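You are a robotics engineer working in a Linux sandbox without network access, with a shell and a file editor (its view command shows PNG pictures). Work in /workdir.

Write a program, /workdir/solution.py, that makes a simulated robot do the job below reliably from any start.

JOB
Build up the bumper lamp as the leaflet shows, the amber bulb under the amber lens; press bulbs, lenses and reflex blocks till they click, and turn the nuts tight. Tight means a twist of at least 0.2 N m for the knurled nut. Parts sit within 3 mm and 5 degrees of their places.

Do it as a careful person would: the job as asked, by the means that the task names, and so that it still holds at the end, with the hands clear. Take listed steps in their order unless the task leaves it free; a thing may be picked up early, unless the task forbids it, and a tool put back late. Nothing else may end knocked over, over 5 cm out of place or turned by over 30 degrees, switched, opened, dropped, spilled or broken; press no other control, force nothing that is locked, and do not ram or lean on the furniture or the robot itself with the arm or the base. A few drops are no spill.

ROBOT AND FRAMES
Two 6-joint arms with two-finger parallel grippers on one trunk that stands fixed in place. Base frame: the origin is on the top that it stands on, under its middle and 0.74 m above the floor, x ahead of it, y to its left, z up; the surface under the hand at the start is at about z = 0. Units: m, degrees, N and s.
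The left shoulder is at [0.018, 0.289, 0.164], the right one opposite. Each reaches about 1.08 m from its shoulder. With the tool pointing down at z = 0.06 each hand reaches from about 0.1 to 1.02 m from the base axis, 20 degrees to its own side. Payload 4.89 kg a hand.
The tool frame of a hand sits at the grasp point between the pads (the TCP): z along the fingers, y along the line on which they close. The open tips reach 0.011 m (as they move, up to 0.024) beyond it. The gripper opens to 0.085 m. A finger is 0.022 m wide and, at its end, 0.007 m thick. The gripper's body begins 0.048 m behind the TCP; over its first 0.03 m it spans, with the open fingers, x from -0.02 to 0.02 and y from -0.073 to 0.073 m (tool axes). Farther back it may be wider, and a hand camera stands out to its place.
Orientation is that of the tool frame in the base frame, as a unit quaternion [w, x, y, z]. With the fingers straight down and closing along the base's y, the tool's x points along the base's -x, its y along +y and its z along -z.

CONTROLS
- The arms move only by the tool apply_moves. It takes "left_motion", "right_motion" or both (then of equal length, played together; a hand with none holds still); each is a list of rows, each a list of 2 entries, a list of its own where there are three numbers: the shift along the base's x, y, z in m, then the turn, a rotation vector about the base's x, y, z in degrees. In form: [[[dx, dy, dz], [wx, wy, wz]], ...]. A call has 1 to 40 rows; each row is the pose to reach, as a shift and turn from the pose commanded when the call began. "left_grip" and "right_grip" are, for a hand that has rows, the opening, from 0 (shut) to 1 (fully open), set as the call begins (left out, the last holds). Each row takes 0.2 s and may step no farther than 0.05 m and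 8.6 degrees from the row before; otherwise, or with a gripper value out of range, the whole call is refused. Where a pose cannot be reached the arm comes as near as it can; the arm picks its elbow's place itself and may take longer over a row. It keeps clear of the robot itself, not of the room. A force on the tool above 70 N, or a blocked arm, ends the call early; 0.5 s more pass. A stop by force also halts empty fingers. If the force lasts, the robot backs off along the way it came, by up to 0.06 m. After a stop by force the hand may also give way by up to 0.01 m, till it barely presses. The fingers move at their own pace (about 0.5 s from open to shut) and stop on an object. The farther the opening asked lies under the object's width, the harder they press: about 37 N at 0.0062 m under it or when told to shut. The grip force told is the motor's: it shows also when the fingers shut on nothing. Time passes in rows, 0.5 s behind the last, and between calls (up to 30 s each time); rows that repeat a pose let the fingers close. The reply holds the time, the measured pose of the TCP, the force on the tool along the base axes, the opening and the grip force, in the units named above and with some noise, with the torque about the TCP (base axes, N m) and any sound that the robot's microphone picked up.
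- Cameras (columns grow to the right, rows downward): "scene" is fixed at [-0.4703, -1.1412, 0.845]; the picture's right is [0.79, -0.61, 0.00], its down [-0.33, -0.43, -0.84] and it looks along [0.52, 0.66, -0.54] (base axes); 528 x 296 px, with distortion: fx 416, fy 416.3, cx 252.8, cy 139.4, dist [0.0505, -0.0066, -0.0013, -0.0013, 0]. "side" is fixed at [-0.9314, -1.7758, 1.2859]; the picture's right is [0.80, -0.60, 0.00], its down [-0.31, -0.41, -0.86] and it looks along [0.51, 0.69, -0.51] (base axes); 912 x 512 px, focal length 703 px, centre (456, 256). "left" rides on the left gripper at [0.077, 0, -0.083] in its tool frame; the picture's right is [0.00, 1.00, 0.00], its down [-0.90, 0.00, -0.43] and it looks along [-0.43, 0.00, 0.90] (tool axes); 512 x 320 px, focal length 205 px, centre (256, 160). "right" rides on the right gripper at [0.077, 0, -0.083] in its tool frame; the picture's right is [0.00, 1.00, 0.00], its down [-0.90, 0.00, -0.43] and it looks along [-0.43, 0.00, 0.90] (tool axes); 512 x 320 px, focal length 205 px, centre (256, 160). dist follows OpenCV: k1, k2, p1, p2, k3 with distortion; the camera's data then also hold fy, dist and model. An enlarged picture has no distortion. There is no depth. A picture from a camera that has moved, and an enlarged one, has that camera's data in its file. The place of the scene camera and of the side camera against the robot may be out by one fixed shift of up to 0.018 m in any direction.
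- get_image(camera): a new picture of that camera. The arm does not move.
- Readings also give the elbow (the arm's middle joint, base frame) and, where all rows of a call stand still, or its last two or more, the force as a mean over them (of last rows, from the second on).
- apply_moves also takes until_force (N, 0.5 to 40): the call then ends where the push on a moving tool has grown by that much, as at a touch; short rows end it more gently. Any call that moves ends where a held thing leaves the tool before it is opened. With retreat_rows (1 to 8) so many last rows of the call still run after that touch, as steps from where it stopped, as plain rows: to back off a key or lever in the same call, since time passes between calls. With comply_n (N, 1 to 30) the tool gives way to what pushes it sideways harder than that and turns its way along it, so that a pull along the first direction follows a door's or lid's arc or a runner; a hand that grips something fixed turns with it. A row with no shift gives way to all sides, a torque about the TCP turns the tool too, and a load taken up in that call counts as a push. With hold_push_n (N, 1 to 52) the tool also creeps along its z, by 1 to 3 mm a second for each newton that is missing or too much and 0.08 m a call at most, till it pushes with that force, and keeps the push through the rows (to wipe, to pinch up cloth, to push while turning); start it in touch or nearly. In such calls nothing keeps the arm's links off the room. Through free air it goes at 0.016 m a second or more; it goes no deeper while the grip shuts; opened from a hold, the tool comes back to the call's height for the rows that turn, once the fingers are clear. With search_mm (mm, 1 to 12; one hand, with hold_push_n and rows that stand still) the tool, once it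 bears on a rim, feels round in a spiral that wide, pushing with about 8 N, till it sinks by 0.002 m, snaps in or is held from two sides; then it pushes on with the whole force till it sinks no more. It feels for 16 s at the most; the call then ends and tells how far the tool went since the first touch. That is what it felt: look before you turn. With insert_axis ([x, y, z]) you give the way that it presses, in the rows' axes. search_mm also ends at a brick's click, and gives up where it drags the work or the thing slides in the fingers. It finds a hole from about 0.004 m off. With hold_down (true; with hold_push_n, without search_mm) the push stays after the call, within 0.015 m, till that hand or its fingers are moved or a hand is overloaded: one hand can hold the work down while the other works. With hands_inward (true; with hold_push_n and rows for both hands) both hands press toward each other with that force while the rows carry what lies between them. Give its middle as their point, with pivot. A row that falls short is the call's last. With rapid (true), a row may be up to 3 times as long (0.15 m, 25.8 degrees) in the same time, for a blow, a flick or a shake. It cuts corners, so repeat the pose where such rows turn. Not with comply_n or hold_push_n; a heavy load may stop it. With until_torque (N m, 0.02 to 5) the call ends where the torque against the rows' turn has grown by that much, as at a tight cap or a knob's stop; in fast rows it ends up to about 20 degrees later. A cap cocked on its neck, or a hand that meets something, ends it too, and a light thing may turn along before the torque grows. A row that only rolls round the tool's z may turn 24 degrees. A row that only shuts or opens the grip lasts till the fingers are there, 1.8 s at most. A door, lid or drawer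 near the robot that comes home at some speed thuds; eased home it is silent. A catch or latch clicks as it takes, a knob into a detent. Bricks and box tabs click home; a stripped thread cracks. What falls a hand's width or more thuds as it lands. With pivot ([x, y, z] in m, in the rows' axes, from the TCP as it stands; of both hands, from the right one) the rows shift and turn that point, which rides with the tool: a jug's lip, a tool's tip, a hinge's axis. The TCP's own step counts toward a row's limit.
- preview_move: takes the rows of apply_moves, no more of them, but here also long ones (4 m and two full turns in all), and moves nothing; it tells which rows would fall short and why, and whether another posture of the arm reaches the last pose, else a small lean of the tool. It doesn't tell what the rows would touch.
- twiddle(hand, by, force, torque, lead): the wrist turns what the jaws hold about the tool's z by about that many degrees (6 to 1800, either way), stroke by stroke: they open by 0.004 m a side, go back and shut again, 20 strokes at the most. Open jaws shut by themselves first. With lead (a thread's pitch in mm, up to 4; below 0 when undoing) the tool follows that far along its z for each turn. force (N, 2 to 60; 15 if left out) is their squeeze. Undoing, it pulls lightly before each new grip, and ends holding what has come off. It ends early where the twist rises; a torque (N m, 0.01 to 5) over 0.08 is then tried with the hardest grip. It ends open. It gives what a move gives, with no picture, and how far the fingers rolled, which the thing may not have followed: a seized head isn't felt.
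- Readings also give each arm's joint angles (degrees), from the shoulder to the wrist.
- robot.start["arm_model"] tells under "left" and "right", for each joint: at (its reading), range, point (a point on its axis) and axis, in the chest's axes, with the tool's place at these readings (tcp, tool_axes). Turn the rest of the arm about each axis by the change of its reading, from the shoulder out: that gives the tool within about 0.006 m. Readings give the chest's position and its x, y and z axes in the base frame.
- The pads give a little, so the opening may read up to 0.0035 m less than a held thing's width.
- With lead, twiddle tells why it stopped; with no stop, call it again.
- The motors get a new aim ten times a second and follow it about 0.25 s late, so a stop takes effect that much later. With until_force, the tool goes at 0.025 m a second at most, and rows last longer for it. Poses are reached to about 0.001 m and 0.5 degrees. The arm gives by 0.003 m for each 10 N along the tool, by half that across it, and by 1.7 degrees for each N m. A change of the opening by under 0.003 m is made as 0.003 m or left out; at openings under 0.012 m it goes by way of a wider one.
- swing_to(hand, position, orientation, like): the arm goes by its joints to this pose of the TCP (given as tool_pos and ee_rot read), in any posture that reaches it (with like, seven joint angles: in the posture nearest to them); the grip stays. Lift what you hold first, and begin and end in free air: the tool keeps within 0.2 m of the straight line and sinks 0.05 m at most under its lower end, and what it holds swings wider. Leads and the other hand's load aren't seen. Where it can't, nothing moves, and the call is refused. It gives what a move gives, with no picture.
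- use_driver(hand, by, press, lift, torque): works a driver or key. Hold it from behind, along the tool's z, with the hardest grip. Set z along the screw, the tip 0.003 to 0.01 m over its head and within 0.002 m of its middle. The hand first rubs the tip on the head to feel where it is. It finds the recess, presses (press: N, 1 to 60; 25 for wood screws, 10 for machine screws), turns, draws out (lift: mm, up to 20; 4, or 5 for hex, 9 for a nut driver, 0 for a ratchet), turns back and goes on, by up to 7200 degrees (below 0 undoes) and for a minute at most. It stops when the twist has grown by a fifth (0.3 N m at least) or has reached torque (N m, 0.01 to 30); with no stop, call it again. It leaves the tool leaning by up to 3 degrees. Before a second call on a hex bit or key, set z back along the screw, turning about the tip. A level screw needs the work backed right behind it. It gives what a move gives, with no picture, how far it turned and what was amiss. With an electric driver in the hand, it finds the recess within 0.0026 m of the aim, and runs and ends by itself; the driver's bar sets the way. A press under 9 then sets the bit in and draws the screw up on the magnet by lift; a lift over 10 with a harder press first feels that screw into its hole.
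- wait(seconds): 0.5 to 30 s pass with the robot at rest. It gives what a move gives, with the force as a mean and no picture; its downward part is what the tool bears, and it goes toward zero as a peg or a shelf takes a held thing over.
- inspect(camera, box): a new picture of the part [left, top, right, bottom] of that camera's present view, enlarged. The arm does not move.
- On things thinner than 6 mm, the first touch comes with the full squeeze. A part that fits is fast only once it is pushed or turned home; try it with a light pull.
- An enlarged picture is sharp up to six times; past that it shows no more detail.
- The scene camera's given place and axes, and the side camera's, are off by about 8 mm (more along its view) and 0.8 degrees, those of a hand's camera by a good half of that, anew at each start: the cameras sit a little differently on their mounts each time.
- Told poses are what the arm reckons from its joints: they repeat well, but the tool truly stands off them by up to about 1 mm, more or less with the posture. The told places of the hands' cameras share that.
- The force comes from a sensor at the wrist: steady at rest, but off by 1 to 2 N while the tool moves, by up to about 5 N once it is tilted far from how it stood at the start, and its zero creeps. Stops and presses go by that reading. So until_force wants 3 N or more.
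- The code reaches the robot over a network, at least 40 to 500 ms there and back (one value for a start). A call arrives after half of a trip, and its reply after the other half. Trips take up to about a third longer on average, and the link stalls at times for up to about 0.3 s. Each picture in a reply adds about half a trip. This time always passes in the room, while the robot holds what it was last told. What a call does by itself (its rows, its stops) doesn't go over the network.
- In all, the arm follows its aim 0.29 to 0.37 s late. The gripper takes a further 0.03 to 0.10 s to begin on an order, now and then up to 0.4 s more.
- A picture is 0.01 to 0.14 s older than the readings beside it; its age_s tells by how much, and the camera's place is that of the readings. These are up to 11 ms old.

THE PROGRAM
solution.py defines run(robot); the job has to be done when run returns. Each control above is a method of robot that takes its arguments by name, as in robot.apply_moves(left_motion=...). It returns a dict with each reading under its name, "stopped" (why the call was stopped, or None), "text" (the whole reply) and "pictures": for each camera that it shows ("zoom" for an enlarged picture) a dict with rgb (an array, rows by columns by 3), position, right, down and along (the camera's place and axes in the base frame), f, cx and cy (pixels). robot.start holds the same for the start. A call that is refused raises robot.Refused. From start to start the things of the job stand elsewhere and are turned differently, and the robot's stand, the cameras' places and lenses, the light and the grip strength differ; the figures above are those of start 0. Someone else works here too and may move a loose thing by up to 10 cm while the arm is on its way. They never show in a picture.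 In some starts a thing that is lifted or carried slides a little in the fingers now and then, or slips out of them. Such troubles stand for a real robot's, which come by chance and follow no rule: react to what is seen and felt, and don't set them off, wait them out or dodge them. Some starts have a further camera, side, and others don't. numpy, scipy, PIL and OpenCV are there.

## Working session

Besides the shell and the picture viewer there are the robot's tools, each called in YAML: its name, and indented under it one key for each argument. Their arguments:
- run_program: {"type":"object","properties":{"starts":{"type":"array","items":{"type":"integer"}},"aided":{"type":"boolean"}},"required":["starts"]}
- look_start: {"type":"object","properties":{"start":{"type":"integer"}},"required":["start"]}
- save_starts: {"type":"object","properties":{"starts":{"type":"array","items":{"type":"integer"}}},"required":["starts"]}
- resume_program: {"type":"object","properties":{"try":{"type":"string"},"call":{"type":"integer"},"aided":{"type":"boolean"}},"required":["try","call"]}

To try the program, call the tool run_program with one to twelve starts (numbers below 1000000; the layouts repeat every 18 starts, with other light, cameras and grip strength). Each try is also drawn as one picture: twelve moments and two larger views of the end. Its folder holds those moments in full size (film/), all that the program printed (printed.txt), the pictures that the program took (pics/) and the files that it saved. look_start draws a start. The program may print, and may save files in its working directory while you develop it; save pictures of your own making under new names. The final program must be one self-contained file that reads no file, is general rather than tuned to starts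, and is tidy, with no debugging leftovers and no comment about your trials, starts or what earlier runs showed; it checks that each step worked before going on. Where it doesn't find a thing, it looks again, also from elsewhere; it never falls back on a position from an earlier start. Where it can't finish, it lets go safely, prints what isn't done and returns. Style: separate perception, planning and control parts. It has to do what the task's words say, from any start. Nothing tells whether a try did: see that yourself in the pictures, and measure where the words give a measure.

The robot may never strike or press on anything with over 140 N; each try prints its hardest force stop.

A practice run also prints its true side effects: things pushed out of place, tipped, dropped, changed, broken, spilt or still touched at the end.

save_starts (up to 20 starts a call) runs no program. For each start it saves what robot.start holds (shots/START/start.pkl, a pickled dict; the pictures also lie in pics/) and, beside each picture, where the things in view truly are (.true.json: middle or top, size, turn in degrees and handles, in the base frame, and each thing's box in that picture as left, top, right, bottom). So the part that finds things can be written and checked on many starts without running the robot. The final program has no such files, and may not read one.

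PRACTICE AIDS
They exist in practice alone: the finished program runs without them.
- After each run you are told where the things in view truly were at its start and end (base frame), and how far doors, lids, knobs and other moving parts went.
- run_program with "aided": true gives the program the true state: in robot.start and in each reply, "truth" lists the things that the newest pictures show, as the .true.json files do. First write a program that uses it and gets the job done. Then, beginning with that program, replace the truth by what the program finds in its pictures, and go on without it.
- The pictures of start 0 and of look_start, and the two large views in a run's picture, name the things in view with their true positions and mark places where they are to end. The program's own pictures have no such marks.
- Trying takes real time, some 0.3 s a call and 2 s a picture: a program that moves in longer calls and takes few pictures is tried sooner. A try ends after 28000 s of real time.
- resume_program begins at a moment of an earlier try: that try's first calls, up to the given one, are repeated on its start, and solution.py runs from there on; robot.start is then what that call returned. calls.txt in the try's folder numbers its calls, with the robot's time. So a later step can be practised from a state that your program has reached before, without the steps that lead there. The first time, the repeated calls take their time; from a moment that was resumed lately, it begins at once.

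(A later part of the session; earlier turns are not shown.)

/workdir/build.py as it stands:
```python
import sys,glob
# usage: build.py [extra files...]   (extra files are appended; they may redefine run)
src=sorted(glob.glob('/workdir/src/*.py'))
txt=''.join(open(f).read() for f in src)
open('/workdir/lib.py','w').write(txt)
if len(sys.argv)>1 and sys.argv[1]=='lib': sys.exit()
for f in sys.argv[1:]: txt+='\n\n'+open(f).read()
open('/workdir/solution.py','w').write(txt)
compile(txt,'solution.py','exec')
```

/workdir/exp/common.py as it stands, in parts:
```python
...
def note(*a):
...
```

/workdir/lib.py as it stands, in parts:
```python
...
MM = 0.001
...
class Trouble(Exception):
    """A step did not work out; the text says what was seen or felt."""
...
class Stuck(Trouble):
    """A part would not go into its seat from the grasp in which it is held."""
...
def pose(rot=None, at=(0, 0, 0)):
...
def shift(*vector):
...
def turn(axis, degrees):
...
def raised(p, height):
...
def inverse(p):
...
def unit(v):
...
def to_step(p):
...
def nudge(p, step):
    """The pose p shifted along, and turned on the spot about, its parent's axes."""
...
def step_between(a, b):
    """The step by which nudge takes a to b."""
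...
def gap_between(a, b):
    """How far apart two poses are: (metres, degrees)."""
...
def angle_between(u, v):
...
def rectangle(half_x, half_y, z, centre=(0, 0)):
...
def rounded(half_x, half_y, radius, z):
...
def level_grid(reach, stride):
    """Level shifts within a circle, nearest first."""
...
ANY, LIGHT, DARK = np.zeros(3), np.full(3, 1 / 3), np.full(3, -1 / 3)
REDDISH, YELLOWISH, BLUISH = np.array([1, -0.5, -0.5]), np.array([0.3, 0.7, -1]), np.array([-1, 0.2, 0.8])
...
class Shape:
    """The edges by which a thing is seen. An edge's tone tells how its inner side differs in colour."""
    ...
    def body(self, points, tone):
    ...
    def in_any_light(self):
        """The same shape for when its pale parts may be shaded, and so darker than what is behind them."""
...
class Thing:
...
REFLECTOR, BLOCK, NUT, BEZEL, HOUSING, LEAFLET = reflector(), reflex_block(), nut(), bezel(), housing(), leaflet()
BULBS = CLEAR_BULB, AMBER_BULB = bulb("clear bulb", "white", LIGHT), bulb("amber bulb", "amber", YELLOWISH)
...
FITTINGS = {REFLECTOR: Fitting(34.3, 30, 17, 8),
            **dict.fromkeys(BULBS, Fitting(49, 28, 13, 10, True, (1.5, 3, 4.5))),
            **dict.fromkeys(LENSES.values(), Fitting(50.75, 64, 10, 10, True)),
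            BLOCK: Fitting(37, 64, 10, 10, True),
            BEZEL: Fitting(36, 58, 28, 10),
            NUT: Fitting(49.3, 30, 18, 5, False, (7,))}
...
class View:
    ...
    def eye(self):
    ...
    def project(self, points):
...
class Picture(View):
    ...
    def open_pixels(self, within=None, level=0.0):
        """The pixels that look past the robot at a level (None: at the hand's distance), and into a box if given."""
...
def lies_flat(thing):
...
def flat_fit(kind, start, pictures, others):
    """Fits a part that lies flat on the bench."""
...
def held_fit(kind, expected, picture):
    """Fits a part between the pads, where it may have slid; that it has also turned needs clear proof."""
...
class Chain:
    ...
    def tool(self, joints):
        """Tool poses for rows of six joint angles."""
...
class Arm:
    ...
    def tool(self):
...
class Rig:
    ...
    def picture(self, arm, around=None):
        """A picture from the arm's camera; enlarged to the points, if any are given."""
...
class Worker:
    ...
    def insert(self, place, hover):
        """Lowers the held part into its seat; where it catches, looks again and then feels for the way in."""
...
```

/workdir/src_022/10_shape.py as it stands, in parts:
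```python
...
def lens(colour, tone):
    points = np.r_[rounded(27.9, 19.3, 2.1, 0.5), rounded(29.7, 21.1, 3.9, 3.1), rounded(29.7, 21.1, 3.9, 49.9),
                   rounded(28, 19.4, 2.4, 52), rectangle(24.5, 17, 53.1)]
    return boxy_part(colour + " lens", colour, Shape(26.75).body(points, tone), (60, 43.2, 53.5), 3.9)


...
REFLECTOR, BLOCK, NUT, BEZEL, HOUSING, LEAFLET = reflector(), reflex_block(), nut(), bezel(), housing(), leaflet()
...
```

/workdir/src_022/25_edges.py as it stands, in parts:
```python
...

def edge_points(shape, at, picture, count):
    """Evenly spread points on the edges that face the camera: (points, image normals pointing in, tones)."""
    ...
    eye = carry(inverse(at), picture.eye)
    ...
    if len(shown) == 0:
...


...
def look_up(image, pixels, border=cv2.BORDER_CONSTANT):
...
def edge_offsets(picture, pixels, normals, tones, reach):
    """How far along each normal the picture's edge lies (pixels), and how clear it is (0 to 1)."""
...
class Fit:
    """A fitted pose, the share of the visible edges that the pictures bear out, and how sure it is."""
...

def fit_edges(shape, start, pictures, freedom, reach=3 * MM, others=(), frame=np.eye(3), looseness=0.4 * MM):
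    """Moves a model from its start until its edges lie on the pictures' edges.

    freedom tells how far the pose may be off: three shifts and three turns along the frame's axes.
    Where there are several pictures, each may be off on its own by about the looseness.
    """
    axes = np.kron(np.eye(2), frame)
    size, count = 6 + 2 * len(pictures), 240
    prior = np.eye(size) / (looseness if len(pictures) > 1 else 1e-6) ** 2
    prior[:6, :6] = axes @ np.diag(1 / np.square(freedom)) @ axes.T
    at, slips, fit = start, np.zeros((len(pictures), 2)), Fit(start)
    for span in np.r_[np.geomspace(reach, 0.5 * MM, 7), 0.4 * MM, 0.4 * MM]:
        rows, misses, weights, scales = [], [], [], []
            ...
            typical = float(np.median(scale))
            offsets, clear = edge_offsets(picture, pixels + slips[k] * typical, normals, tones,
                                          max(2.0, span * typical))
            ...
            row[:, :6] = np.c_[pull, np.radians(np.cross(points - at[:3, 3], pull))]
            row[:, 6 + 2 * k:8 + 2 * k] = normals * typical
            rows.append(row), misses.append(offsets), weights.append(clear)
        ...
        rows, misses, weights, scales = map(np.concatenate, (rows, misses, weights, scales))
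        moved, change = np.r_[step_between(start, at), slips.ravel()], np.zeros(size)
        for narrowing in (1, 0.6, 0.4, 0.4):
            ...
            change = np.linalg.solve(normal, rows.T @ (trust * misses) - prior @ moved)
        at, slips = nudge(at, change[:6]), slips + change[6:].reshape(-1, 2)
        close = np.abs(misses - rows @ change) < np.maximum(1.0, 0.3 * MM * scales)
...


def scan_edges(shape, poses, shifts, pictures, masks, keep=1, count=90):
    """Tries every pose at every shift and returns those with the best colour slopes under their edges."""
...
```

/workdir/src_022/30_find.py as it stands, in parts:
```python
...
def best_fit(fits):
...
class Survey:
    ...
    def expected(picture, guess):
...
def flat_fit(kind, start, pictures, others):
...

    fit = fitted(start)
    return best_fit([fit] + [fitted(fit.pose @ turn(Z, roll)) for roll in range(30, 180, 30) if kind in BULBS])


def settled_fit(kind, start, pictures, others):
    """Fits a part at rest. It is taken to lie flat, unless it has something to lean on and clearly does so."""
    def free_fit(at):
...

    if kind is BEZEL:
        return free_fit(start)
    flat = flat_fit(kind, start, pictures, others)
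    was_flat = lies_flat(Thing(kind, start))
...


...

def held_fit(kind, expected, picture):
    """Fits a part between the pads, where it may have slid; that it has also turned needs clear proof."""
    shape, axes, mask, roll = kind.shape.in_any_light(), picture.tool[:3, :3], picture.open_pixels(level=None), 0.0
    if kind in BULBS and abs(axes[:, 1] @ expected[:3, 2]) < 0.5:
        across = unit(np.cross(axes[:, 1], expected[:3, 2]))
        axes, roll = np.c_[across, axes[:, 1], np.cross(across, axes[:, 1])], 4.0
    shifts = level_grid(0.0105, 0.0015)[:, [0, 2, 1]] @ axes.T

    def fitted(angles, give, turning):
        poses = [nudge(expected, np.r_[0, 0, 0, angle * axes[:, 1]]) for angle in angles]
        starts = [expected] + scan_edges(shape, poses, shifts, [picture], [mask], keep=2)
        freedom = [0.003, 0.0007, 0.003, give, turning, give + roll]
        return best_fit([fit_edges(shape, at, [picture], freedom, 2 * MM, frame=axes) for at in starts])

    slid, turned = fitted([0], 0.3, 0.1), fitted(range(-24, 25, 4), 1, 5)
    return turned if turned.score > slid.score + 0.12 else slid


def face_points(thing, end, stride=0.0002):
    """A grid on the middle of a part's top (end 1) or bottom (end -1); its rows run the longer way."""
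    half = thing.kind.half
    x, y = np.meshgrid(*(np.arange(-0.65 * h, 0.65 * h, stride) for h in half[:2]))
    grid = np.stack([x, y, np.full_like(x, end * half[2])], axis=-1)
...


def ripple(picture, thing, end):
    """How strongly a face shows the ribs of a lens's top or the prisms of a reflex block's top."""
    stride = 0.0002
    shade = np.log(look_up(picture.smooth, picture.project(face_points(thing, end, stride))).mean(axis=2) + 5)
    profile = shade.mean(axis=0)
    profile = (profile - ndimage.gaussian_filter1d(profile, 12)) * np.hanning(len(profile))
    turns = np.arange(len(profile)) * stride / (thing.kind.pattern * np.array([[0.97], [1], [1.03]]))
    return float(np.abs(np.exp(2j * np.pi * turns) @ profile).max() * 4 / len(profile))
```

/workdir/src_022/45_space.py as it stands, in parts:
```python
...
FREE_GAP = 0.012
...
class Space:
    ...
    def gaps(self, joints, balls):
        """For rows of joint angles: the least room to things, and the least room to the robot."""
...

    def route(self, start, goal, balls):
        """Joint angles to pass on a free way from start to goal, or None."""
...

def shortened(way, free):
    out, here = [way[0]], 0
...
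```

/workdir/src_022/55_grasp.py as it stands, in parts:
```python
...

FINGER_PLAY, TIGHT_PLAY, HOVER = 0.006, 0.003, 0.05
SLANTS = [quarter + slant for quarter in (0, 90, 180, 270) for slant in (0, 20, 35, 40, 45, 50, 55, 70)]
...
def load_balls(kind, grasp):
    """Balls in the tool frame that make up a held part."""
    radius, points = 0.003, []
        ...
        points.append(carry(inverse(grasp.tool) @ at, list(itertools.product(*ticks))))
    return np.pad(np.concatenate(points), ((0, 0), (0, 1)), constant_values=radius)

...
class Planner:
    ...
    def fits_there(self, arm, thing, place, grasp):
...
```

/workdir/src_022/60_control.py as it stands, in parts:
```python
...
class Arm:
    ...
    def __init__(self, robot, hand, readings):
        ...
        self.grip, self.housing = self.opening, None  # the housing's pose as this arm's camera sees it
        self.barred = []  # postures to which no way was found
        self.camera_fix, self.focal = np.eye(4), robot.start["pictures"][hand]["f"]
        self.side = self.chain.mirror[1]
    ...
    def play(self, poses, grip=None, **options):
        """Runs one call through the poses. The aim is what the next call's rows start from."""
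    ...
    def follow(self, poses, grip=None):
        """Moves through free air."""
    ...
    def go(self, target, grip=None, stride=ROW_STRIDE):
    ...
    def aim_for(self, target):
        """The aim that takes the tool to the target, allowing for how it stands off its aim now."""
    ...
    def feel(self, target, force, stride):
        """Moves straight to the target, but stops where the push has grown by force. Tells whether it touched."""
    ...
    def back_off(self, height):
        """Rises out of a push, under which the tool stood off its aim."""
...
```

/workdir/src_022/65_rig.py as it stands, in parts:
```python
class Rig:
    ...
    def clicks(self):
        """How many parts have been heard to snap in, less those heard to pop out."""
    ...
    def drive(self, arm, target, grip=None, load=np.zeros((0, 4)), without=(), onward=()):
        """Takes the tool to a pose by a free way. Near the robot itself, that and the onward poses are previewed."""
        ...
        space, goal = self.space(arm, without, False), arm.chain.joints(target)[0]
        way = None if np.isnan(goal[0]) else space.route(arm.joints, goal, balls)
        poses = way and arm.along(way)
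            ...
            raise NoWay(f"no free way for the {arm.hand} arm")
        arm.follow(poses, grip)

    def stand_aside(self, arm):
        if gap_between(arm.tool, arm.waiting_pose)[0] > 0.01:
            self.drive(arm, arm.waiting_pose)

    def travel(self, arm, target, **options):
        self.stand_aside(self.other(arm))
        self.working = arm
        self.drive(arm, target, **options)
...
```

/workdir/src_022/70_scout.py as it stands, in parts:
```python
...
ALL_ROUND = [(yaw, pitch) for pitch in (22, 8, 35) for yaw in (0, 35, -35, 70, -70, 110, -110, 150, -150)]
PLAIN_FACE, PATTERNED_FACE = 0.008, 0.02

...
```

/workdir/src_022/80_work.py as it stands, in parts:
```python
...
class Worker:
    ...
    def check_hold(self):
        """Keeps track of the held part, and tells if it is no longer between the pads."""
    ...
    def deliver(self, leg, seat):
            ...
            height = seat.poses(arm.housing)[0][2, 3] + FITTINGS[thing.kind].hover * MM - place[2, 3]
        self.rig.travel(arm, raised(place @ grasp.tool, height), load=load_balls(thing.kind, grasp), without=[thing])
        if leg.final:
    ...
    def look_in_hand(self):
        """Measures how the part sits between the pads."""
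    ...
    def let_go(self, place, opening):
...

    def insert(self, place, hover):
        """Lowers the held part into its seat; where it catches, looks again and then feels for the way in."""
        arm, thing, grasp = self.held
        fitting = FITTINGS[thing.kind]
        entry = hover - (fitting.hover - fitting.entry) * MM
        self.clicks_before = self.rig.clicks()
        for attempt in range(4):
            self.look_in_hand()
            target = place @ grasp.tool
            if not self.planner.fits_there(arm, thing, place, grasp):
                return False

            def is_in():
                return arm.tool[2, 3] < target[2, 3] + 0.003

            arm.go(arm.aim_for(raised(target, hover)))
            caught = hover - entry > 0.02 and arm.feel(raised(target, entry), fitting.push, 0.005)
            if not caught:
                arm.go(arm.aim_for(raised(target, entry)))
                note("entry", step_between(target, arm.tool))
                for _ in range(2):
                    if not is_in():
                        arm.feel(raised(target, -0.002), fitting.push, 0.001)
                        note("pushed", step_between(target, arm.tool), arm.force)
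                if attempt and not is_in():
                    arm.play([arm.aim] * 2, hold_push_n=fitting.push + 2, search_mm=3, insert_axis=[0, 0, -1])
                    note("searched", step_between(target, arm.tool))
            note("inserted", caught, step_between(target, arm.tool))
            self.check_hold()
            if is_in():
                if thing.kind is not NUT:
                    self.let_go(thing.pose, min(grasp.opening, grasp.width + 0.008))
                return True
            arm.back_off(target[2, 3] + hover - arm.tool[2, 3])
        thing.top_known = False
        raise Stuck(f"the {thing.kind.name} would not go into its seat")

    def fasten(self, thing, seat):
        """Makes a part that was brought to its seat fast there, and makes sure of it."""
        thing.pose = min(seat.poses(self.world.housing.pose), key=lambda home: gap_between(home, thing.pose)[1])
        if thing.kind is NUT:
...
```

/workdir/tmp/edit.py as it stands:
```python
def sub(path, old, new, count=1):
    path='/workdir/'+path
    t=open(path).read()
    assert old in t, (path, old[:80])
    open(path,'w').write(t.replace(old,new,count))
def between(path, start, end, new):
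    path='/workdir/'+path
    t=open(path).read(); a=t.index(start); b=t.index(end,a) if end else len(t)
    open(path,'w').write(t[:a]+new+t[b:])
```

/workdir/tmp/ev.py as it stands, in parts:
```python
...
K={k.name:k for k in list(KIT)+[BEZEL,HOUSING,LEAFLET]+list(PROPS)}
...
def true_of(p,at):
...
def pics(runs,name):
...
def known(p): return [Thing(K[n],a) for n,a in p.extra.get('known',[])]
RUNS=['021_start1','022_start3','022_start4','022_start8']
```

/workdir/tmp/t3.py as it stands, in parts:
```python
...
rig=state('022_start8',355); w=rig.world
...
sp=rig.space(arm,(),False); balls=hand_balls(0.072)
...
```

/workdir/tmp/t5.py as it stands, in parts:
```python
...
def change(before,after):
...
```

```bash
cd /workdir && python3 - <<'EOF'
import sys; sys.path.insert(0,'tmp')
from edit import *
f='src/25_edges.py'
sub(f,'''    Where there are several pictures, each may be off on its own by about the looseness.
    """
    axes = np.kron(np.eye(2), frame)
    size, count = 6 + 2 * len(pictures), 240
    prior = np.eye(size) / (looseness if len(pictures) > 1 else 1e-6) ** 2
    prior[:6, :6] = axes @ np.diag(1 / np.square(freedom)) @ axes.T
    at, slips, fit = start, np.zeros((len(pictures), 2)), Fit(start)
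''','''    Where there are several pictures, each may be off on its own by about the looseness. Glare and
    shade make a thing look a little larger or smaller, by about the swell.
    """
    axes = np.kron(np.eye(2), frame)
    size, count = 7 + 2 * len(pictures), 240
    prior = np.eye(size) / (looseness if len(pictures) > 1 else 1e-6) ** 2
    prior[:6, :6], prior[-1, -1] = axes @ np.diag(1 / np.square(freedom)) @ axes.T, 1 / SWELL[0] ** 2
    at, slips, shrink, fit = start, np.zeros((len(pictures), 2)), 0.0, Fit(start)
''')
sub(f,"edge_offsets(picture, pixels + slips[k] * typical, normals, tones,","edge_offsets(picture, pixels + (slips[k] + shrink * normals) * typical, normals, tones,")
sub(f,"row[:, 6 + 2 * k:8 + 2 * k] = normals * typical","row[:, 6 + 2 * k:8 + 2 * k], row[:, -1] = normals * typical, typical")
sub(f,"slips.ravel()], np.zeros(size)","slips.ravel(), shrink], np.zeros(size)")
sub(f,"at, slips = nudge(at, change[:6]), slips + change[6:].reshape(-1, 2)","at, slips, shrink = nudge(at, change[:6]), slips + change[6:-1].reshape(-1, 2), shrink + change[-1]")
sub(f,"def fit_edges(","SWELL = [1e-7]\n\n\ndef fit_edges(")
EOF
python3 build.py lib; cd tmp; cat > ev_sw.py <<'EOF'
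from ev import *
import collections
sw=[1e-7,0.1e-3,0.3e-3]
res=collections.defaultdict(list)
for name in ('refit','held'):
  for run,p in pics(RUNS,name):
    k=K[p.extra['kind']]
    if k is BEZEL: continue
    t=true_of(p,p.extra['at'][:3,3])
    if t is None or np.linalg.norm(p.extra['at'][:3,3]-t['centre'])>0.006: continue
    if name=='refit' and (not lies_flat(Thing(k,p.extra['at'])) or np.linalg.norm(p.eye-p.extra['at'][:3,3])>0.195): continue
    out=[]
    for s in sw:
        lib.SWELL[0]=s
        f=flat_fit(k,p.extra['at'],[p],known(p)) if name=='refit' else held_fit(k,p.extra['start'],p)
        e=(f.pose[:3,3]-t['centre'])@p.tool[:3,:3]*1e3
        out.append(np.r_[e,f.score])
    res[name,k.name.split()[-1] if 'bulb' not in k.name else k.name].append(out)
for key,v in sorted(res.items()):
    v=np.array(v); print(key,len(v))
    for i,s in enumerate(sw): print('    %.1f mean'%(s*1e3),v[:,i].mean(0),'std',v[:,i].std(0),'max',np.abs(v[:,i,:3]).max(0))
EOF
time python3 ev_sw.py
```

```text
('held', 'amber bulb') 5
    0.0 mean [-0.92 -0.67 -0.24  0.68] std [0.59 1.02 0.32 0.07] max [1.96 1.93 0.59]
    0.1 mean [-0.68 -0.66 -0.59  0.69] std [0.59 1.01 0.4  0.09] max [1.73 1.91 1.08]
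    0.3 mean [-0.19 -0.63 -1.31  0.72] std [0.69 1.01 0.47 0.05] max [1.43 1.89 1.74]
('held', 'block') 9
    0.0 mean [-0.14 -0.15 -0.59  0.91] std [0.6  0.44 0.46 0.05] max [1.17 0.88 1.23]
    0.1 mean [-0.   -0.16 -0.77  0.91] std [0.64 0.45 0.43 0.05] max [1.02 0.88 1.21]
    0.3 mean [ 0.27 -0.17 -1.13  0.92] std [0.81 0.46 0.68 0.05] max [1.8  0.88 2.3 ]
('held', 'clear bulb') 19
    0.0 mean [-0.13 -0.48 -0.21  0.77] std [1.07 0.73 1.21 0.14] max [1.76 1.88 2.79]
    0.1 mean [-0.07 -0.51 -0.32  0.77] std [1.05 0.71 1.21 0.13] max [1.89 1.88 3.4 ]
    0.3 mean [-0.25 -0.48 -0.05  0.77] std [1.18 0.74 1.37 0.14] max [2.45 1.89 2.8 ]
('held', 'lens') 46
    0.0 mean [ 0.17  0.06 -1.4   0.81] std [0.91 0.75 0.87 0.12] max [2.81 1.66 3.14]
    0.1 mean [ 0.16  0.06 -1.4   0.81] std [0.92 0.75 0.87 0.11] max [3.01 1.65 3.18]
    0.3 mean [ 0.14  0.04 -1.39  0.82] std [0.87 0.74 0.91 0.1 ] max [3.64 1.63 2.79]
('held', 'nut') 7
    0.0 mean [ 0.24 -0.35 -1.48  0.75] std [0.71 0.33 0.4  0.08] max [1.68 0.75 2.18]
    0.1 mean [ 0.23 -0.35 -1.47  0.75] std [0.68 0.33 0.34 0.08] max [1.6  0.75 2.08]
    0.3 mean [ 0.15 -0.34 -1.36  0.75] std [0.63 0.33 0.35 0.08] max [1.31 0.75 1.69]
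('held', 'reflector') 21
    0.0 mean [ 0.02 -0.43 -0.38  0.74] std [0.85 0.96 1.4  0.1 ] max [1.9  2.77 4.56]
    0.1 mean [-0.24 -0.49  0.06  0.74] std [1.17 0.9  3.21 0.11] max [ 4.31  2.78 13.12]
    0.3 mean [-0.16 -0.41 -0.41  0.75] std [1.08 0.95 1.68 0.1 ] max [3.54 2.79 4.25]
('refit', 'amber bulb') 9
    0.0 mean [ 0.11 -0.3   0.13  0.65] std [0.64 0.91 0.44 0.05] max [1.78 2.07 0.64]
    0.1 mean [-0.02 -0.36  0.09  0.79] std [0.66 0.89 0.42 0.05] max [1.5  2.19 0.64]
    0.3 mean [ 0.07 -0.38 -0.09  0.8 ] std [0.62 0.86 0.43 0.03] max [1.52 2.19 0.83]
('refit', 'block') 9
    0.0 mean [ 0.59  0.03 -0.56  0.78] std [0.39 0.54 0.17 0.07] max [1.37 1.06 0.89]
    0.1 mean [ 0.33 -0.05 -0.26  0.82] std [0.38 0.5  0.26 0.08] max [0.93 1.04 0.55]
    0.3 mean [ 0.19  0.01 -0.13  0.78] std [0.43 0.59 0.21 0.04] max [0.85 0.99 0.58]
('refit', 'clear bulb') 13
    0.0 mean [ 0.45 -0.23 -0.64  0.94] std [0.63 1.05 0.74 0.03] max [1.57 1.95 1.92]
    0.1 mean [ 0.15 -0.23 -0.28  0.96] std [0.68 1.05 0.7  0.02] max [1.52 1.95 1.49]
    0.3 mean [ 0.08 -0.23 -0.19  0.95] std [0.69 1.06 0.69 0.02] max [1.49 1.95 1.38]
('refit', 'lens') 33
    0.0 mean [ 0.16 -0.1  -0.88  0.91] std [0.72 0.61 0.59 0.09] max [1.79 1.4  2.07]
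    0.1 mean [-0.15 -0.08 -0.43  0.92] std [0.69 0.6  0.33 0.07] max [1.8  1.42 1.25]
    0.3 mean [-0.46 -0.07  0.02  0.92] std [0.65 0.6  0.34 0.07] max [2.   1.43 0.81]
('refit', 'nut') 7
    0.0 mean [ 0.46  0.35 -0.74  0.85] std [0.57 0.83 0.31 0.08] max [1.41 1.56 1.02]
    0.1 mean [0.03 0.35 0.16 0.88] std [0.53 0.83 0.07 0.03] max [0.92 1.54 0.25]
    0.3 mean [-0.12  0.35  0.46  0.89] std [0.53 0.83 0.02 0.04] max [1.08 1.53 0.5 ]
('refit', 'reflector') 27
    0.0 mean [ 0.19  0.2  -0.09  0.73] std [1.22 0.87 1.12 0.13] max [4.01 1.9  3.31]
    0.1 mean [0.13 0.18 0.04 0.74] std [1.22 0.85 1.06 0.12] max [4.01 1.85 3.44]
    0.3 mean [0.11 0.17 0.09 0.74] std [1.21 0.84 1.06 0.12] max [3.9  1.83 3.62]
real	1m57.489s
user	2m26.240s
sys	0m0.967s
```

```bash
cd /workdir/tmp && cat > ev_lens.py <<'EOF'
from ev import *
import collections
lib.SWELL[0]=0.1e-3
data=[]
for name in ('refit','held'):
  for run,p in pics(RUNS,name):
    k=K[p.extra['kind']]
    if 'lens' not in k.name: continue
    t=true_of(p,p.extra['at'][:3,3])
    if t is None or np.linalg.norm(p.extra['at'][:3,3]-t['centre'])>0.004: continue
    if name=='refit' and (not lies_flat(Thing(k,p.extra['at'])) or np.linalg.norm(p.eye-p.extra['at'][:3,3])>0.195): continue
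    if name=='held' and p.extra['call'] in (267,275,283,293,316,324,332,342,365,383,387,391,396): continue
    data.append((name,p,k,t))
print(t)
tones={'white':LIGHT,'red':REDDISH,'amber':YELLOWISH}
def model(tone,d=0,top=0,bot=0,dy=0):
    pts=np.r_[rounded(27.9+d, 19.3+d+dy, 2.1, 0.5+bot), rounded(29.7+d, 21.1+d+dy, 3.9, 3.1+bot), rounded(29.7+d, 21.1+d+dy, 3.9, 49.9+top),
                   rounded(28+d, 19.4+d+dy, 2.4, 52+top), rectangle(24.5+d, 17+d+dy, 53.1+top)]
    return Shape(26.75).body(pts,tone)
for par in [dict(),dict(top=.6),dict(top=.6,bot=.6),dict(d=.25),dict(d=.25,top=.4),dict(top=1.2,bot=.6)]:
    res=collections.defaultdict(list)
    sh={c:model(t,**par) for c,t in tones.items()}
    for name,p,k,t in data:
        k.shape=sh[k.colour]; at=p.extra['at']
        if name=='refit': f=flat_fit(k,at,[p],known(p))
        else:
            st=at.copy(); st[:3,3]=t['centre']
            f=fit_edges(k.shape.in_any_light(),st,[p],[.003,.0007,.003,.3,.1,.3],2*MM,frame=p.tool[:3,:3])
        top=abs(p.tool[:3,2]@at[:3,2])>.9
        res[name,'top' if top else 'slant'].append(np.r_[(f.pose[:3,3]-t['centre'])@p.tool[:3,:3]*1e3,f.score])
    print(par)
    for key,v in sorted(res.items()): v=np.array(v); print('   ',key,len(v),v.mean(0),v.std(0))
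EOF
time python3 ev_lens.py
```

```text
{'name': 'amber lamp lens', 'centre': [0.041, -0.16, 0.07], 'size': [0.06, 0.043, 0.054], 'yaw': 60.0, 'tilt': 90, 'foot_top_z': [0.049, 0.092]}
{}
    ('held', 'slant') 15 [-0.23  0.17 -0.91  0.84] [0.58 0.56 0.63 0.06]
    ('held', 'top') 17 [ 0.08 -0.12 -1.43  0.84] [0.75 0.82 0.81 0.07]
    ('refit', 'slant') 16 [ 0.16 -0.07 -0.25  0.94] [0.43 0.62 0.38 0.07]
    ('refit', 'top') 17 [-0.44 -0.08 -0.6   0.91] [0.76 0.58 0.14 0.06]
{'top': 0.6}
    ('held', 'slant') 15 [-0.57  0.12 -0.17  0.77] [0.73 0.46 0.69 0.08]
    ('held', 'top') 17 [-0.14 -0.11 -0.68  0.81] [0.74 0.82 0.78 0.07]
    ('refit', 'slant') 16 [ 0.15 -0.08  0.12  0.89] [0.38 0.63 0.3  0.09]
    ('refit', 'top') 17 [-0.39 -0.08 -0.21  0.9 ] [0.74 0.58 0.14 0.07]
{'top': 0.6, 'bot': 0.6}
    ('held', 'slant') 15 [ 0.17  0.15 -0.69  0.84] [0.53 0.56 0.68 0.06]
    ('held', 'top') 17 [ 0.08 -0.12 -0.84  0.84] [0.74 0.82 0.81 0.07]
    ('refit', 'slant') 16 [ 0.44 -0.11  0.12  0.94] [0.47 0.65 0.36 0.08]
    ('refit', 'top') 17 [-0.26 -0.08 -0.32  0.91] [0.75 0.58 0.14 0.06]
{'d': 0.25}
    ('held', 'slant') 15 [-0.67  0.13 -0.27  0.86] [0.59 0.53 0.65 0.06]
    ('held', 'top') 17 [-0.51 -0.14 -0.79  0.83] [0.74 0.82 0.82 0.07]
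    ('refit', 'slant') 16 [-0.22 -0.07  0.3   0.82] [0.41 0.62 0.37 0.08]
    ('refit', 'top') 17 [-0.76 -0.07 -0.09  0.91] [0.77 0.58 0.14 0.06]
{'d': 0.25, 'top': 0.4}
    ('held', 'slant') 15 [-0.78  0.13  0.02  0.84] [0.57 0.56 0.58 0.05]
    ('held', 'top') 17 [-0.63 -0.14 -0.3   0.84] [0.74 0.83 0.82 0.07]
    ('refit', 'slant') 16 [-0.14 -0.07  0.39  0.94] [0.42 0.62 0.39 0.06]
    ('refit', 'top') 17 [-0.72 -0.07  0.16  0.91] [0.76 0.58 0.15 0.06]
{'top': 1.2, 'bot': 0.6}
    ('held', 'slant') 15 [-0.2   0.12  0.12  0.77] [0.68 0.46 0.89 0.08]
    ('held', 'top') 17 [-0.13 -0.11 -0.1   0.81] [0.73 0.82 0.77 0.07]
    ('refit', 'slant') 16 [ 0.43 -0.12  0.5   0.89] [0.5  0.67 0.32 0.08]
    ('refit', 'top') 17 [-0.21 -0.08  0.08  0.9 ] [0.75 0.58 0.14 0.07]
real	0m17.974s
user	0m17.684s
sys	0m0.394s
```

```bash
cd /workdir && python3 - <<'EOF'
import sys; sys.path.insert(0,'tmp')
from edit import *
f='src/25_edges.py'
sub(f,"SWELL = [1e-7]\n\n\ndef fit_edges(","def fit_edges(")
sub(f,"1 / SWELL[0] ** 2","1 / SWELL ** 2")
sub(f,"def edge_points(","SWELL = 0.1 * MM  # by about so much do glare and shade make a thing look larger or smaller\n\n\ndef edge_points(")
sub(f,'''looseness. Glare and
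    shade make a thing look a little larger or smaller, by about the swell.
''','''looseness.
''')
sub('src/10_shape.py','''rounded(27.9, 19.3, 2.1, 0.5), rounded(29.7, 21.1, 3.9, 3.1), rounded(29.7, 21.1, 3.9, 49.9),
                   rounded(28, 19.4, 2.4, 52), rectangle(24.5, 17, 53.1)]''','''rounded(27.9, 19.3, 2.1, 0.9), rounded(29.7, 21.1, 3.9, 3.5), rounded(29.7, 21.1, 3.9, 50.5),
                   rounded(28, 19.4, 2.4, 52.6), rectangle(24.5, 17, 53.7)]''')
f='src/30_find.py'
between(f,"def ripple(",None,'''def ripple(picture, thing, end):
    """How strongly a face shows the ribs of a lens's top or the prisms of a reflex block's top."""
    stride = 0.0002
    shade = np.log(look_up(picture.smooth, picture.project(face_points(thing, end, stride))).mean(axis=2) + 5)
    profile = shade.mean(axis=0)
    profile = (profile - ndimage.gaussian_filter1d(profile, 12)) * np.hanning(len(profile))

    def strengths(*rates):
        turns = np.outer(rates, np.arange(len(profile))) * stride / thing.kind.pattern
        return np.abs(np.exp(2j * np.pi * turns) @ profile) * 4 / len(profile)

    return float(strengths(0.97, 1, 1.03).max() - 1.3 * strengths(0.7, 1.3, 1.5).mean())
''')
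sub('src/70_scout.py',"PLAIN_FACE, PATTERNED_FACE = 0.008, 0.02","PLAIN_FACE, PATTERNED_FACE = 0.0025, 0.012")
EOF
python3 build.py lib; cd tmp; cat > t4.py <<'EOF'
from ev import *
ALL=['020_start3']+RUNS
for name in ('spot','refit'):
  for run,p in pics(ALL,name):
    tr=p.extra['truth']
    if not tr: continue
    ts=tr['things'] if isinstance(tr,dict) else tr
    c=p.extra['spot'] if name=='spot' else p.extra['at'][:3,3]
    t=min(ts,key=lambda t:np.linalg.norm(np.array(t['centre'])-c))
    if t['name']!='chrome reflector' or np.linalg.norm(np.array(t['centre'])-c)>.02 or t['centre'][2]>.015 or 20<t['tilt']<160: continue
    kn=[o for o in known(p) if np.linalg.norm(o.at-t['centre'])>.01]
    out=[]
    for flip in (0,180):
        at=shift(t['centre'])@turn(Z,t['yaw'])@turn(X,flip)
        f=best_fit([flat_fit(REFLECTOR,s,[p],kn) for s in scan_edges(REFLECTOR.shape,[at],level_grid(.004,.001),[p],[p.open_pixels()])+[at]])
        out.append(f.score)
    print(run,name,p.extra['call'],'tilt',t['tilt'],'up %.2f down %.2f diff %.2f'%(out[0],out[1],out[1]-out[0]),'view %.0f'%angle_between(p.eye-c,Z))
EOF
python3 t4.py | sort -k11 -g | awk '{print}' | tail -22
```

```text
022_start8 spot 68 tilt 0 up 0.53 down 0.39 diff -0.14 view 40
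020_start3 refit 151 tilt 0 up 0.82 down 0.69 diff -0.13 view 27
021_start1 refit 200 tilt 0 up 0.79 down 0.66 diff -0.13 view 27
021_start1 refit 251 tilt 0 up 0.80 down 0.68 diff -0.13 view 26
020_start3 refit 119 tilt 0 up 0.72 down 0.60 diff -0.12 view 27
021_start1 refit 135 tilt 0 up 0.82 down 0.69 diff -0.12 view 26
022_start4 refit 142 tilt 0 up 0.84 down 0.72 diff -0.12 view 28
022_start8 refit 182 tilt 0 up 0.78 down 0.67 diff -0.11 view 27
022_start3 spot 59 tilt 0 up 0.58 down 0.48 diff -0.10 view 15
022_start3 spot 76 tilt 0 up 0.70 down 0.60 diff -0.10 view 22
022_start8 refit 115 tilt 0 up 0.77 down 0.67 diff -0.10 view 9
021_start1 refit 186 tilt 0 up 0.76 down 0.69 diff -0.07 view 10
022_start4 spot 70 tilt 0 up 0.84 down 0.78 diff -0.06 view 2
022_start8 spot 67 tilt 0 up 0.77 down 0.81 diff 0.05 view 3
022_start8 spot 148 tilt 166 up 0.28 down 0.48 diff 0.20 view 22
022_start8 refit 154 tilt 166 up 0.34 down 0.59 diff 0.25 view 10
022_start8 spot 151 tilt 166 up 0.27 down 0.54 diff 0.27 view 22
021_start1 refit 224 tilt 179 up 0.40 down 0.69 diff 0.29 view 11
022_start8 spot 146 tilt 166 up 0.31 down 0.60 diff 0.30 view 22
021_start1 spot 213 tilt 179 up 0.33 down 0.65 diff 0.31 view 29
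022_start8 refit 143 tilt 166 up 0.33 down 0.64 diff 0.31 view 27
021_start1 refit 218 tilt 179 up 0.26 down 0.69 diff 0.43 view 8
```

```bash
cd /workdir && python3 - <<'EOF'
import sys; sys.path.insert(0,'tmp')
from edit import *
f='src/30_find.py'
sub(f,'''    fit = fitted(start)
    return best_fit([fit] + [fitted(fit.pose @ turn(Z, roll))''','''    fit = fitted(start)
    if kind is REFLECTOR and abs(fit.pose[2, 2]) > 0.7:
        down, up = sorted([fit, fitted(fit.pose @ turn(X, 180))], key=lambda fit: fit.pose[2, 2])
        return down if down.score > up.score + 0.12 else up  # the few edges of its back also fit its front
    return best_fit([fit] + [fitted(fit.pose @ turn(Z, roll))''')
sub(f,'''    if kind is BEZEL:
        return free_fit(start)
''','''    if kind is BEZEL:
        return fit_edges(kind.shape, start, pictures, [0.002, 0.002, 0.001, 0.5, 1, 3], 3 * MM, others, start[:3, :3])
''')
between(f,"def held_fit(","def face_points(",'''def held_fit(kind, expected, picture):
    """Fits a part between the pads, where it may have slid; that it has gone far or turned needs clear proof."""
    shape, axes, mask, roll = kind.shape.in_any_light(), picture.tool[:3, :3], picture.open_pixels(level=None), 0.0
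    if kind in BULBS and abs(axes[:, 1] @ expected[:3, 2]) < 0.5:
        across = unit(np.cross(axes[:, 1], expected[:3, 2]))
        axes, roll = np.c_[across, axes[:, 1], np.cross(across, axes[:, 1])], 4.0

    def fitted(reach, angles, give, turning):
        shifts = level_grid(reach, 0.0015)[:, [0, 2, 1]] @ axes.T
        shifts = shifts[shifts @ picture.tool[:3, 2] > -0.006]
        poses = [nudge(expected, np.r_[0, 0, 0, angle * axes[:, 1]]) for angle in angles]
        starts = [expected] + scan_edges(shape, poses, shifts, [picture], [mask], keep=2)
        freedom = [0.003, 0.0007, 0.003, give, turning, give + roll]
        return best_fit([fit_edges(shape, at, [picture], freedom, 2 * MM, frame=axes) for at in starts])

    fit = fitted(0.009, [0], 0.3, 0.1)
    for other in fitted(0.027, [0], 0.3, 0.1), fitted(0.018, range(-28, 29, 4), 1, 5):
        fit = other if other.score > fit.score + 0.12 else fit
    return fit


''')

f='src/45_space.py'
between(f,"    def route(","def shortened(",'''    def route(self, start, goal, balls, trail):
        """Joint angles to pass on a free way from start to goal, or None. The arm came to the start by the trail."""
        things, robot = self.gaps([start, goal], balls)
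        need = np.minimum(FREE_GAP, things - 0.002), np.minimum(0.01, robot - 0.003)
        ends = self.chain.tool([start, goal])[:, :3, 3]

        def free(a, b):
            way = joint_line(a, b)
            for some in (way[3::6], way):
                away = np.linalg.norm(self.chain.tool(some)[:, None, :3, 3] - ends, axis=2)
                for gap, least, full in zip(self.gaps(some, balls), need, (FREE_GAP, 0.01)):
                    if np.any(gap < np.minimum(full, (least + 0.1 * away).min(axis=1))):
                        return False
            return True

        def above(joints, height):
            return self.chain.joints(raised(self.chain.tool(joints)[0], height))[0]

        if free(start, goal):
            return [start, goal]
        for up, down in sorted(itertools.product((0, 0.04, 0.09, 0.16), repeat=2), key=sum)[1:]:
            way = [start, above(start, up), above(goal, down), goal]
            if not np.isnan(way).any() and all(free(a, b) for a, b in zip(way, way[1:])):
                return way
        ways_back = [[start]]
        for joints in trail[:-12:-1]:
            if self.gaps(joint_line(ways_back[-1][-1], joints), balls)[0].min() < min(0.003, need[0][0]):
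                break
            ways_back.append(ways_back[-1] + [joints])
        return self._searched_route([ways_back, [[goal]]], free)

    def _searched_route(self, trees, free):
        """Grows a tree of free moves from each end until the two meet."""
        chance, waists = np.random.default_rng(0), [tree[0][0][0] for tree in trees]
        low = np.maximum(self.chain.low + 5, [min(waists) - 25, -35, 50, 30, 45, -170])
        high = np.minimum(self.chain.high - 5, [max(waists) + 25, 45, 145, 150, 135, 170])

        def nearest(tree, joints):
            return min(tree, key=lambda way: np.sum(np.abs(way[-1] - joints) * [3, 3, 3, 1, 1, 0.3]))

        for k in range(900):
            way = nearest(trees[k % 2], sample := chance.uniform(low, high))
            joints = way[-1] + (sample - way[-1]) * chance.uniform(0.3, 1, 6) * chance.uniform(0.2, 1)
            if self.chain.tool(joints)[0, 2, 2] > -0.4 or not free(way[-1], joints):
                continue
            trees[k % 2].append(way + [joints])
            rest = nearest(trees[1 - k % 2], joints)
            if free(joints, rest[-1]):
                way = way + [joints] + rest[::-1]
                return shortened(way if k % 2 == 0 else way[::-1], free)
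        return None


def joint_line(a, b):
    """Joint angles in small steps from a to b."""
    return np.linspace(a, b, int(np.max(np.abs(b - a) / [1.2, 1.2, 1.5, 3, 3, 5])) + 4)


''')
f='src/60_control.py'
sub(f,"        self.barred = []  # postures to which no way was found\n","        self.trail, self.barred = [], []  # the postures that it came by, and those to which no way was found\n")
f='src/65_rig.py'
sub(f,"space.route(arm.joints, goal, balls)","space.route(arm.joints, goal, balls, arm.trail)")
sub(f,'''        arm.follow(poses, grip)

''','''        arm.follow(poses, grip)
        arm.trail += way

''')
sub(f,'''        if gap_between(arm.tool, arm.waiting_pose)[0] > 0.01:
            self.drive(arm, arm.waiting_pose)
''','''        try:
            if gap_between(arm.tool, arm.waiting_pose)[0] > 0.01:
                self.drive(arm, arm.waiting_pose)
        except NoWay:
            raise Trouble(f"the {arm.hand} arm is hemmed in") from None
''')
f='src/55_grasp.py'
sub(f,'''    """Balls in the tool frame that make up a held part."""''','''    """Balls in the tool frame that make up a held part, also for when it slides down between the pads."""''')
sub(f,"    return np.pad(np.concatenate(points), ((0, 0), (0, 1)), constant_values=radius)","    points = np.concatenate(points)\n    return np.pad(np.r_[points, points + SAG * Z], ((0, 0), (0, 1)), constant_values=radius)")
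sub(f,"FINGER_PLAY, TIGHT_PLAY, HOVER = 0.006, 0.003, 0.05","FINGER_PLAY, TIGHT_PLAY, HOVER, SAG = 0.006, 0.003, 0.05, 0.012")
f='src/80_work.py'
sub(f,"        self.rig.travel(arm, raised(place @ grasp.tool, height), load=load_balls(thing.kind, grasp), without=[thing])","        above = raised(place @ grasp.tool, height + SAG * leg.final)\n        self.rig.travel(arm, above, load=load_balls(thing.kind, grasp), without=[thing])")
between(f,"    def insert(","    def fasten(",'''    def insert(self, place, hover):
        """Lowers the held part into its seat; where it catches, looks again and then feels for the way in."""
        arm, thing, grasp = self.held
        self.clicks_before = self.rig.clicks()
        for attempt in range(4):
            self.look_in_hand()
            if not self.planner.fits_there(arm, thing, place, grasp):
                return False
            target = place @ grasp.tool
            is_in = self.lower(target, hover, feeling=attempt > 0)
            self.check_hold()
            if is_in:
                if thing.kind is not NUT:
                    self.let_go(thing.pose, min(grasp.opening, grasp.width + 0.008))
                return True
            arm.back_off(target[2, 3] + hover - arm.tool[2, 3])
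        thing.top_known = False
        raise Stuck(f"the {thing.kind.name} would not go into its seat")

    def lower(self, target, hover, feeling):
        """One try at bringing the tool straight down to its target with the held part. Tells whether it got there."""
        arm, fitting = self.held[0], FITTINGS[self.held[1].kind]
        entry = hover - (fitting.hover - fitting.entry) * MM

        def short():
            return arm.tool[2, 3] - target[2, 3]

        arm.go(arm.aim_for(raised(target, hover)))
        if hover - entry > 0.02 and arm.feel(raised(target, entry), fitting.push, 0.005):
            note("caught", step_between(target, arm.tool))
            return False
        arm.go(arm.aim_for(raised(target, entry)))
        for _ in range(2):
            arm.feel(raised(target, -0.002), fitting.push, 0.001)
            note("pushed", step_between(target, arm.tool), arm.force)
            if short() < 0.003:
                return True
        if feeling:
            arm.play([arm.aim] * 2, hold_push_n=fitting.push + 2, search_mm=3, insert_axis=[0, 0, -1])
            note("searched", step_between(target, arm.tool))
        return feeling and short() < 0.0042

''')
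EOF
python3 build.py lib; cd tmp; cat >> t3.py <<'EOF'
EOF
sed -i 's/print(sp.route(q,goal,balls),time.time()-t)/print(sp.route(q,goal,balls,[]),time.time()-t)/' t3.py; python3 t3.py | tail -3
cat > t5.py <<'EOF'
from ev import *
for run,p in pics(RUNS,'held'):
    k=K[p.extra['kind']]; t=true_of(p,p.extra['start'][:3,3])
    if t is None: continue
    t0=time.time(); f=held_fit(k,p.extra['start'],p); e=(f.pose[:3,3]-t['centre'])@p.tool[:3,:3]*1e3
    s=to_step(inverse(p.tool)@f.pose@inverse(p.extra['start'])@p.tool)*U
    if np.abs(e).max()>2.2 or np.abs(s[:3]).max()>4 or abs(s[4])>2 or f.score<.55: print(run,p.extra['call'],k.name,'%.2f'%f.score,'err',e.round(1),'step',s.round(1),'%.1fs'%(time.time()-t0))
EOF
python3 t5.py
```

```text
back 0.09 [104.19   2.06 120.27  87.77 120.37 143.95] (array([0.09]), array([0.]))
back 0.12 [106.14   3.   115.44  82.97 119.25 145.79] (array([0.09]), array([-0.01]))
[array([ 97.3,   1.4, 134. , 104.5, 124.1, 137.1]), array([104.85, -21.94, 130.45,  65.95,  97.98,  -0.17]), array([-150.,  -10.,  108.,   98.,   90.,   -0.])] 0.51214599609375
021_start1 230 reflector 0.54 err [-0.  -0.8 -2. ] step [-1.  -0.8  0.8 -0.1  0.   0.1] 0.6s
021_start1 243 reflector 0.87 err [-2.9 -0.4 14.5] step [-7.8 -0.4 14.  -0.2 11.6  0.2] 0.4s
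021_start1 303 clear bulb 0.53 err [ 1.2 -0.3 -3.4] step [-0.9 -2.1  0.4 -1.6  2.7 -0.6] 0.4s
021_start1 309 clear bulb 0.39 err [ 0.1  0.3 -1.3] step [-1.  -1.1  2.1 -0.5  0.  -0.4] 0.4s
021_start1 316 clear bulb 0.69 err [-0.4 -0.4 -0.3] step [-12.6   0.3   2.3   1.   24.3   2.6] 0.4s
021_start1 449 amber bulb 0.54 err [-3.7 -0.2  5. ] step [  3.6   0.1   7.5  -0.4 -24.1   1.3] 0.4s
021_start1 545 white lens 0.91 err [-2.7 -0.6  0.9] step [-1.4 -0.6  0.2  0.   0.   0. ] 0.4s
021_start1 797 reflex block 0.91 err [-6.7 -3.5  3.4] step [-1.   0.3  1.1  0.2  0.  -0.3] 0.5s
022_start3 293 white lens 0.50 err [-0.5  1.2  0.6] step [-2.6 -0.5  2.8  0.   0.  -0.1] 0.4s
022_start3 342 white lens 0.41 err [-1.   0.6 -0.5] step [-2.6 -1.   2.4 -0.   0.   0.1] 0.4s
022_start3 439 amber lens 0.68 err [-0.8  0.6  0.3] step [-13.9  -0.   13.3  -0.   -0.    0.1] 0.4s
022_start3 553 bezel 0.82 err [-3.7  0.7 -0.4] step [-3.5  0.4 -0.8  0.  -0.   0. ] 0.3s
022_start4 120 reflector 0.72 err [-0.8 -1.6  0.4] step [-2.7 -0.4  5.2  0.1  0.  -0.1] 0.4s
022_start4 135 reflector 0.77 err [-0.2 -2.8 -0.9] step [ 0.5 -1.4  1.4  0.2 -0.  -0.2] 0.4s
022_start4 329 white lens 0.94 err [ 0.5 -1.6 -0.7] step [-0.6 -0.9  6.4  0.  -0.  -0.3] 0.3s
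022_start4 376 red lens 0.94 err [-1.4  0.4  0.8] step [-1.   0.5  6.8 -0.2 -0.   0.2] 0.4s
022_start4 501 bezel 0.83 err [1.2 1.3 0.3] step [ 1.1 -0.1  2.6 -0.2  2.5 -0.4] 0.5s
022_start8 121 reflector 0.53 err [-1.7  0.8  1.5] step [-2.1  0.8  1.9  0.   0.  -0. ] 0.4s
022_start8 160 reflector 0.41 err [-1.3  0.   4.5] step [-2.   0.   4.8 -0.2  0.   0.2] 0.4s
```

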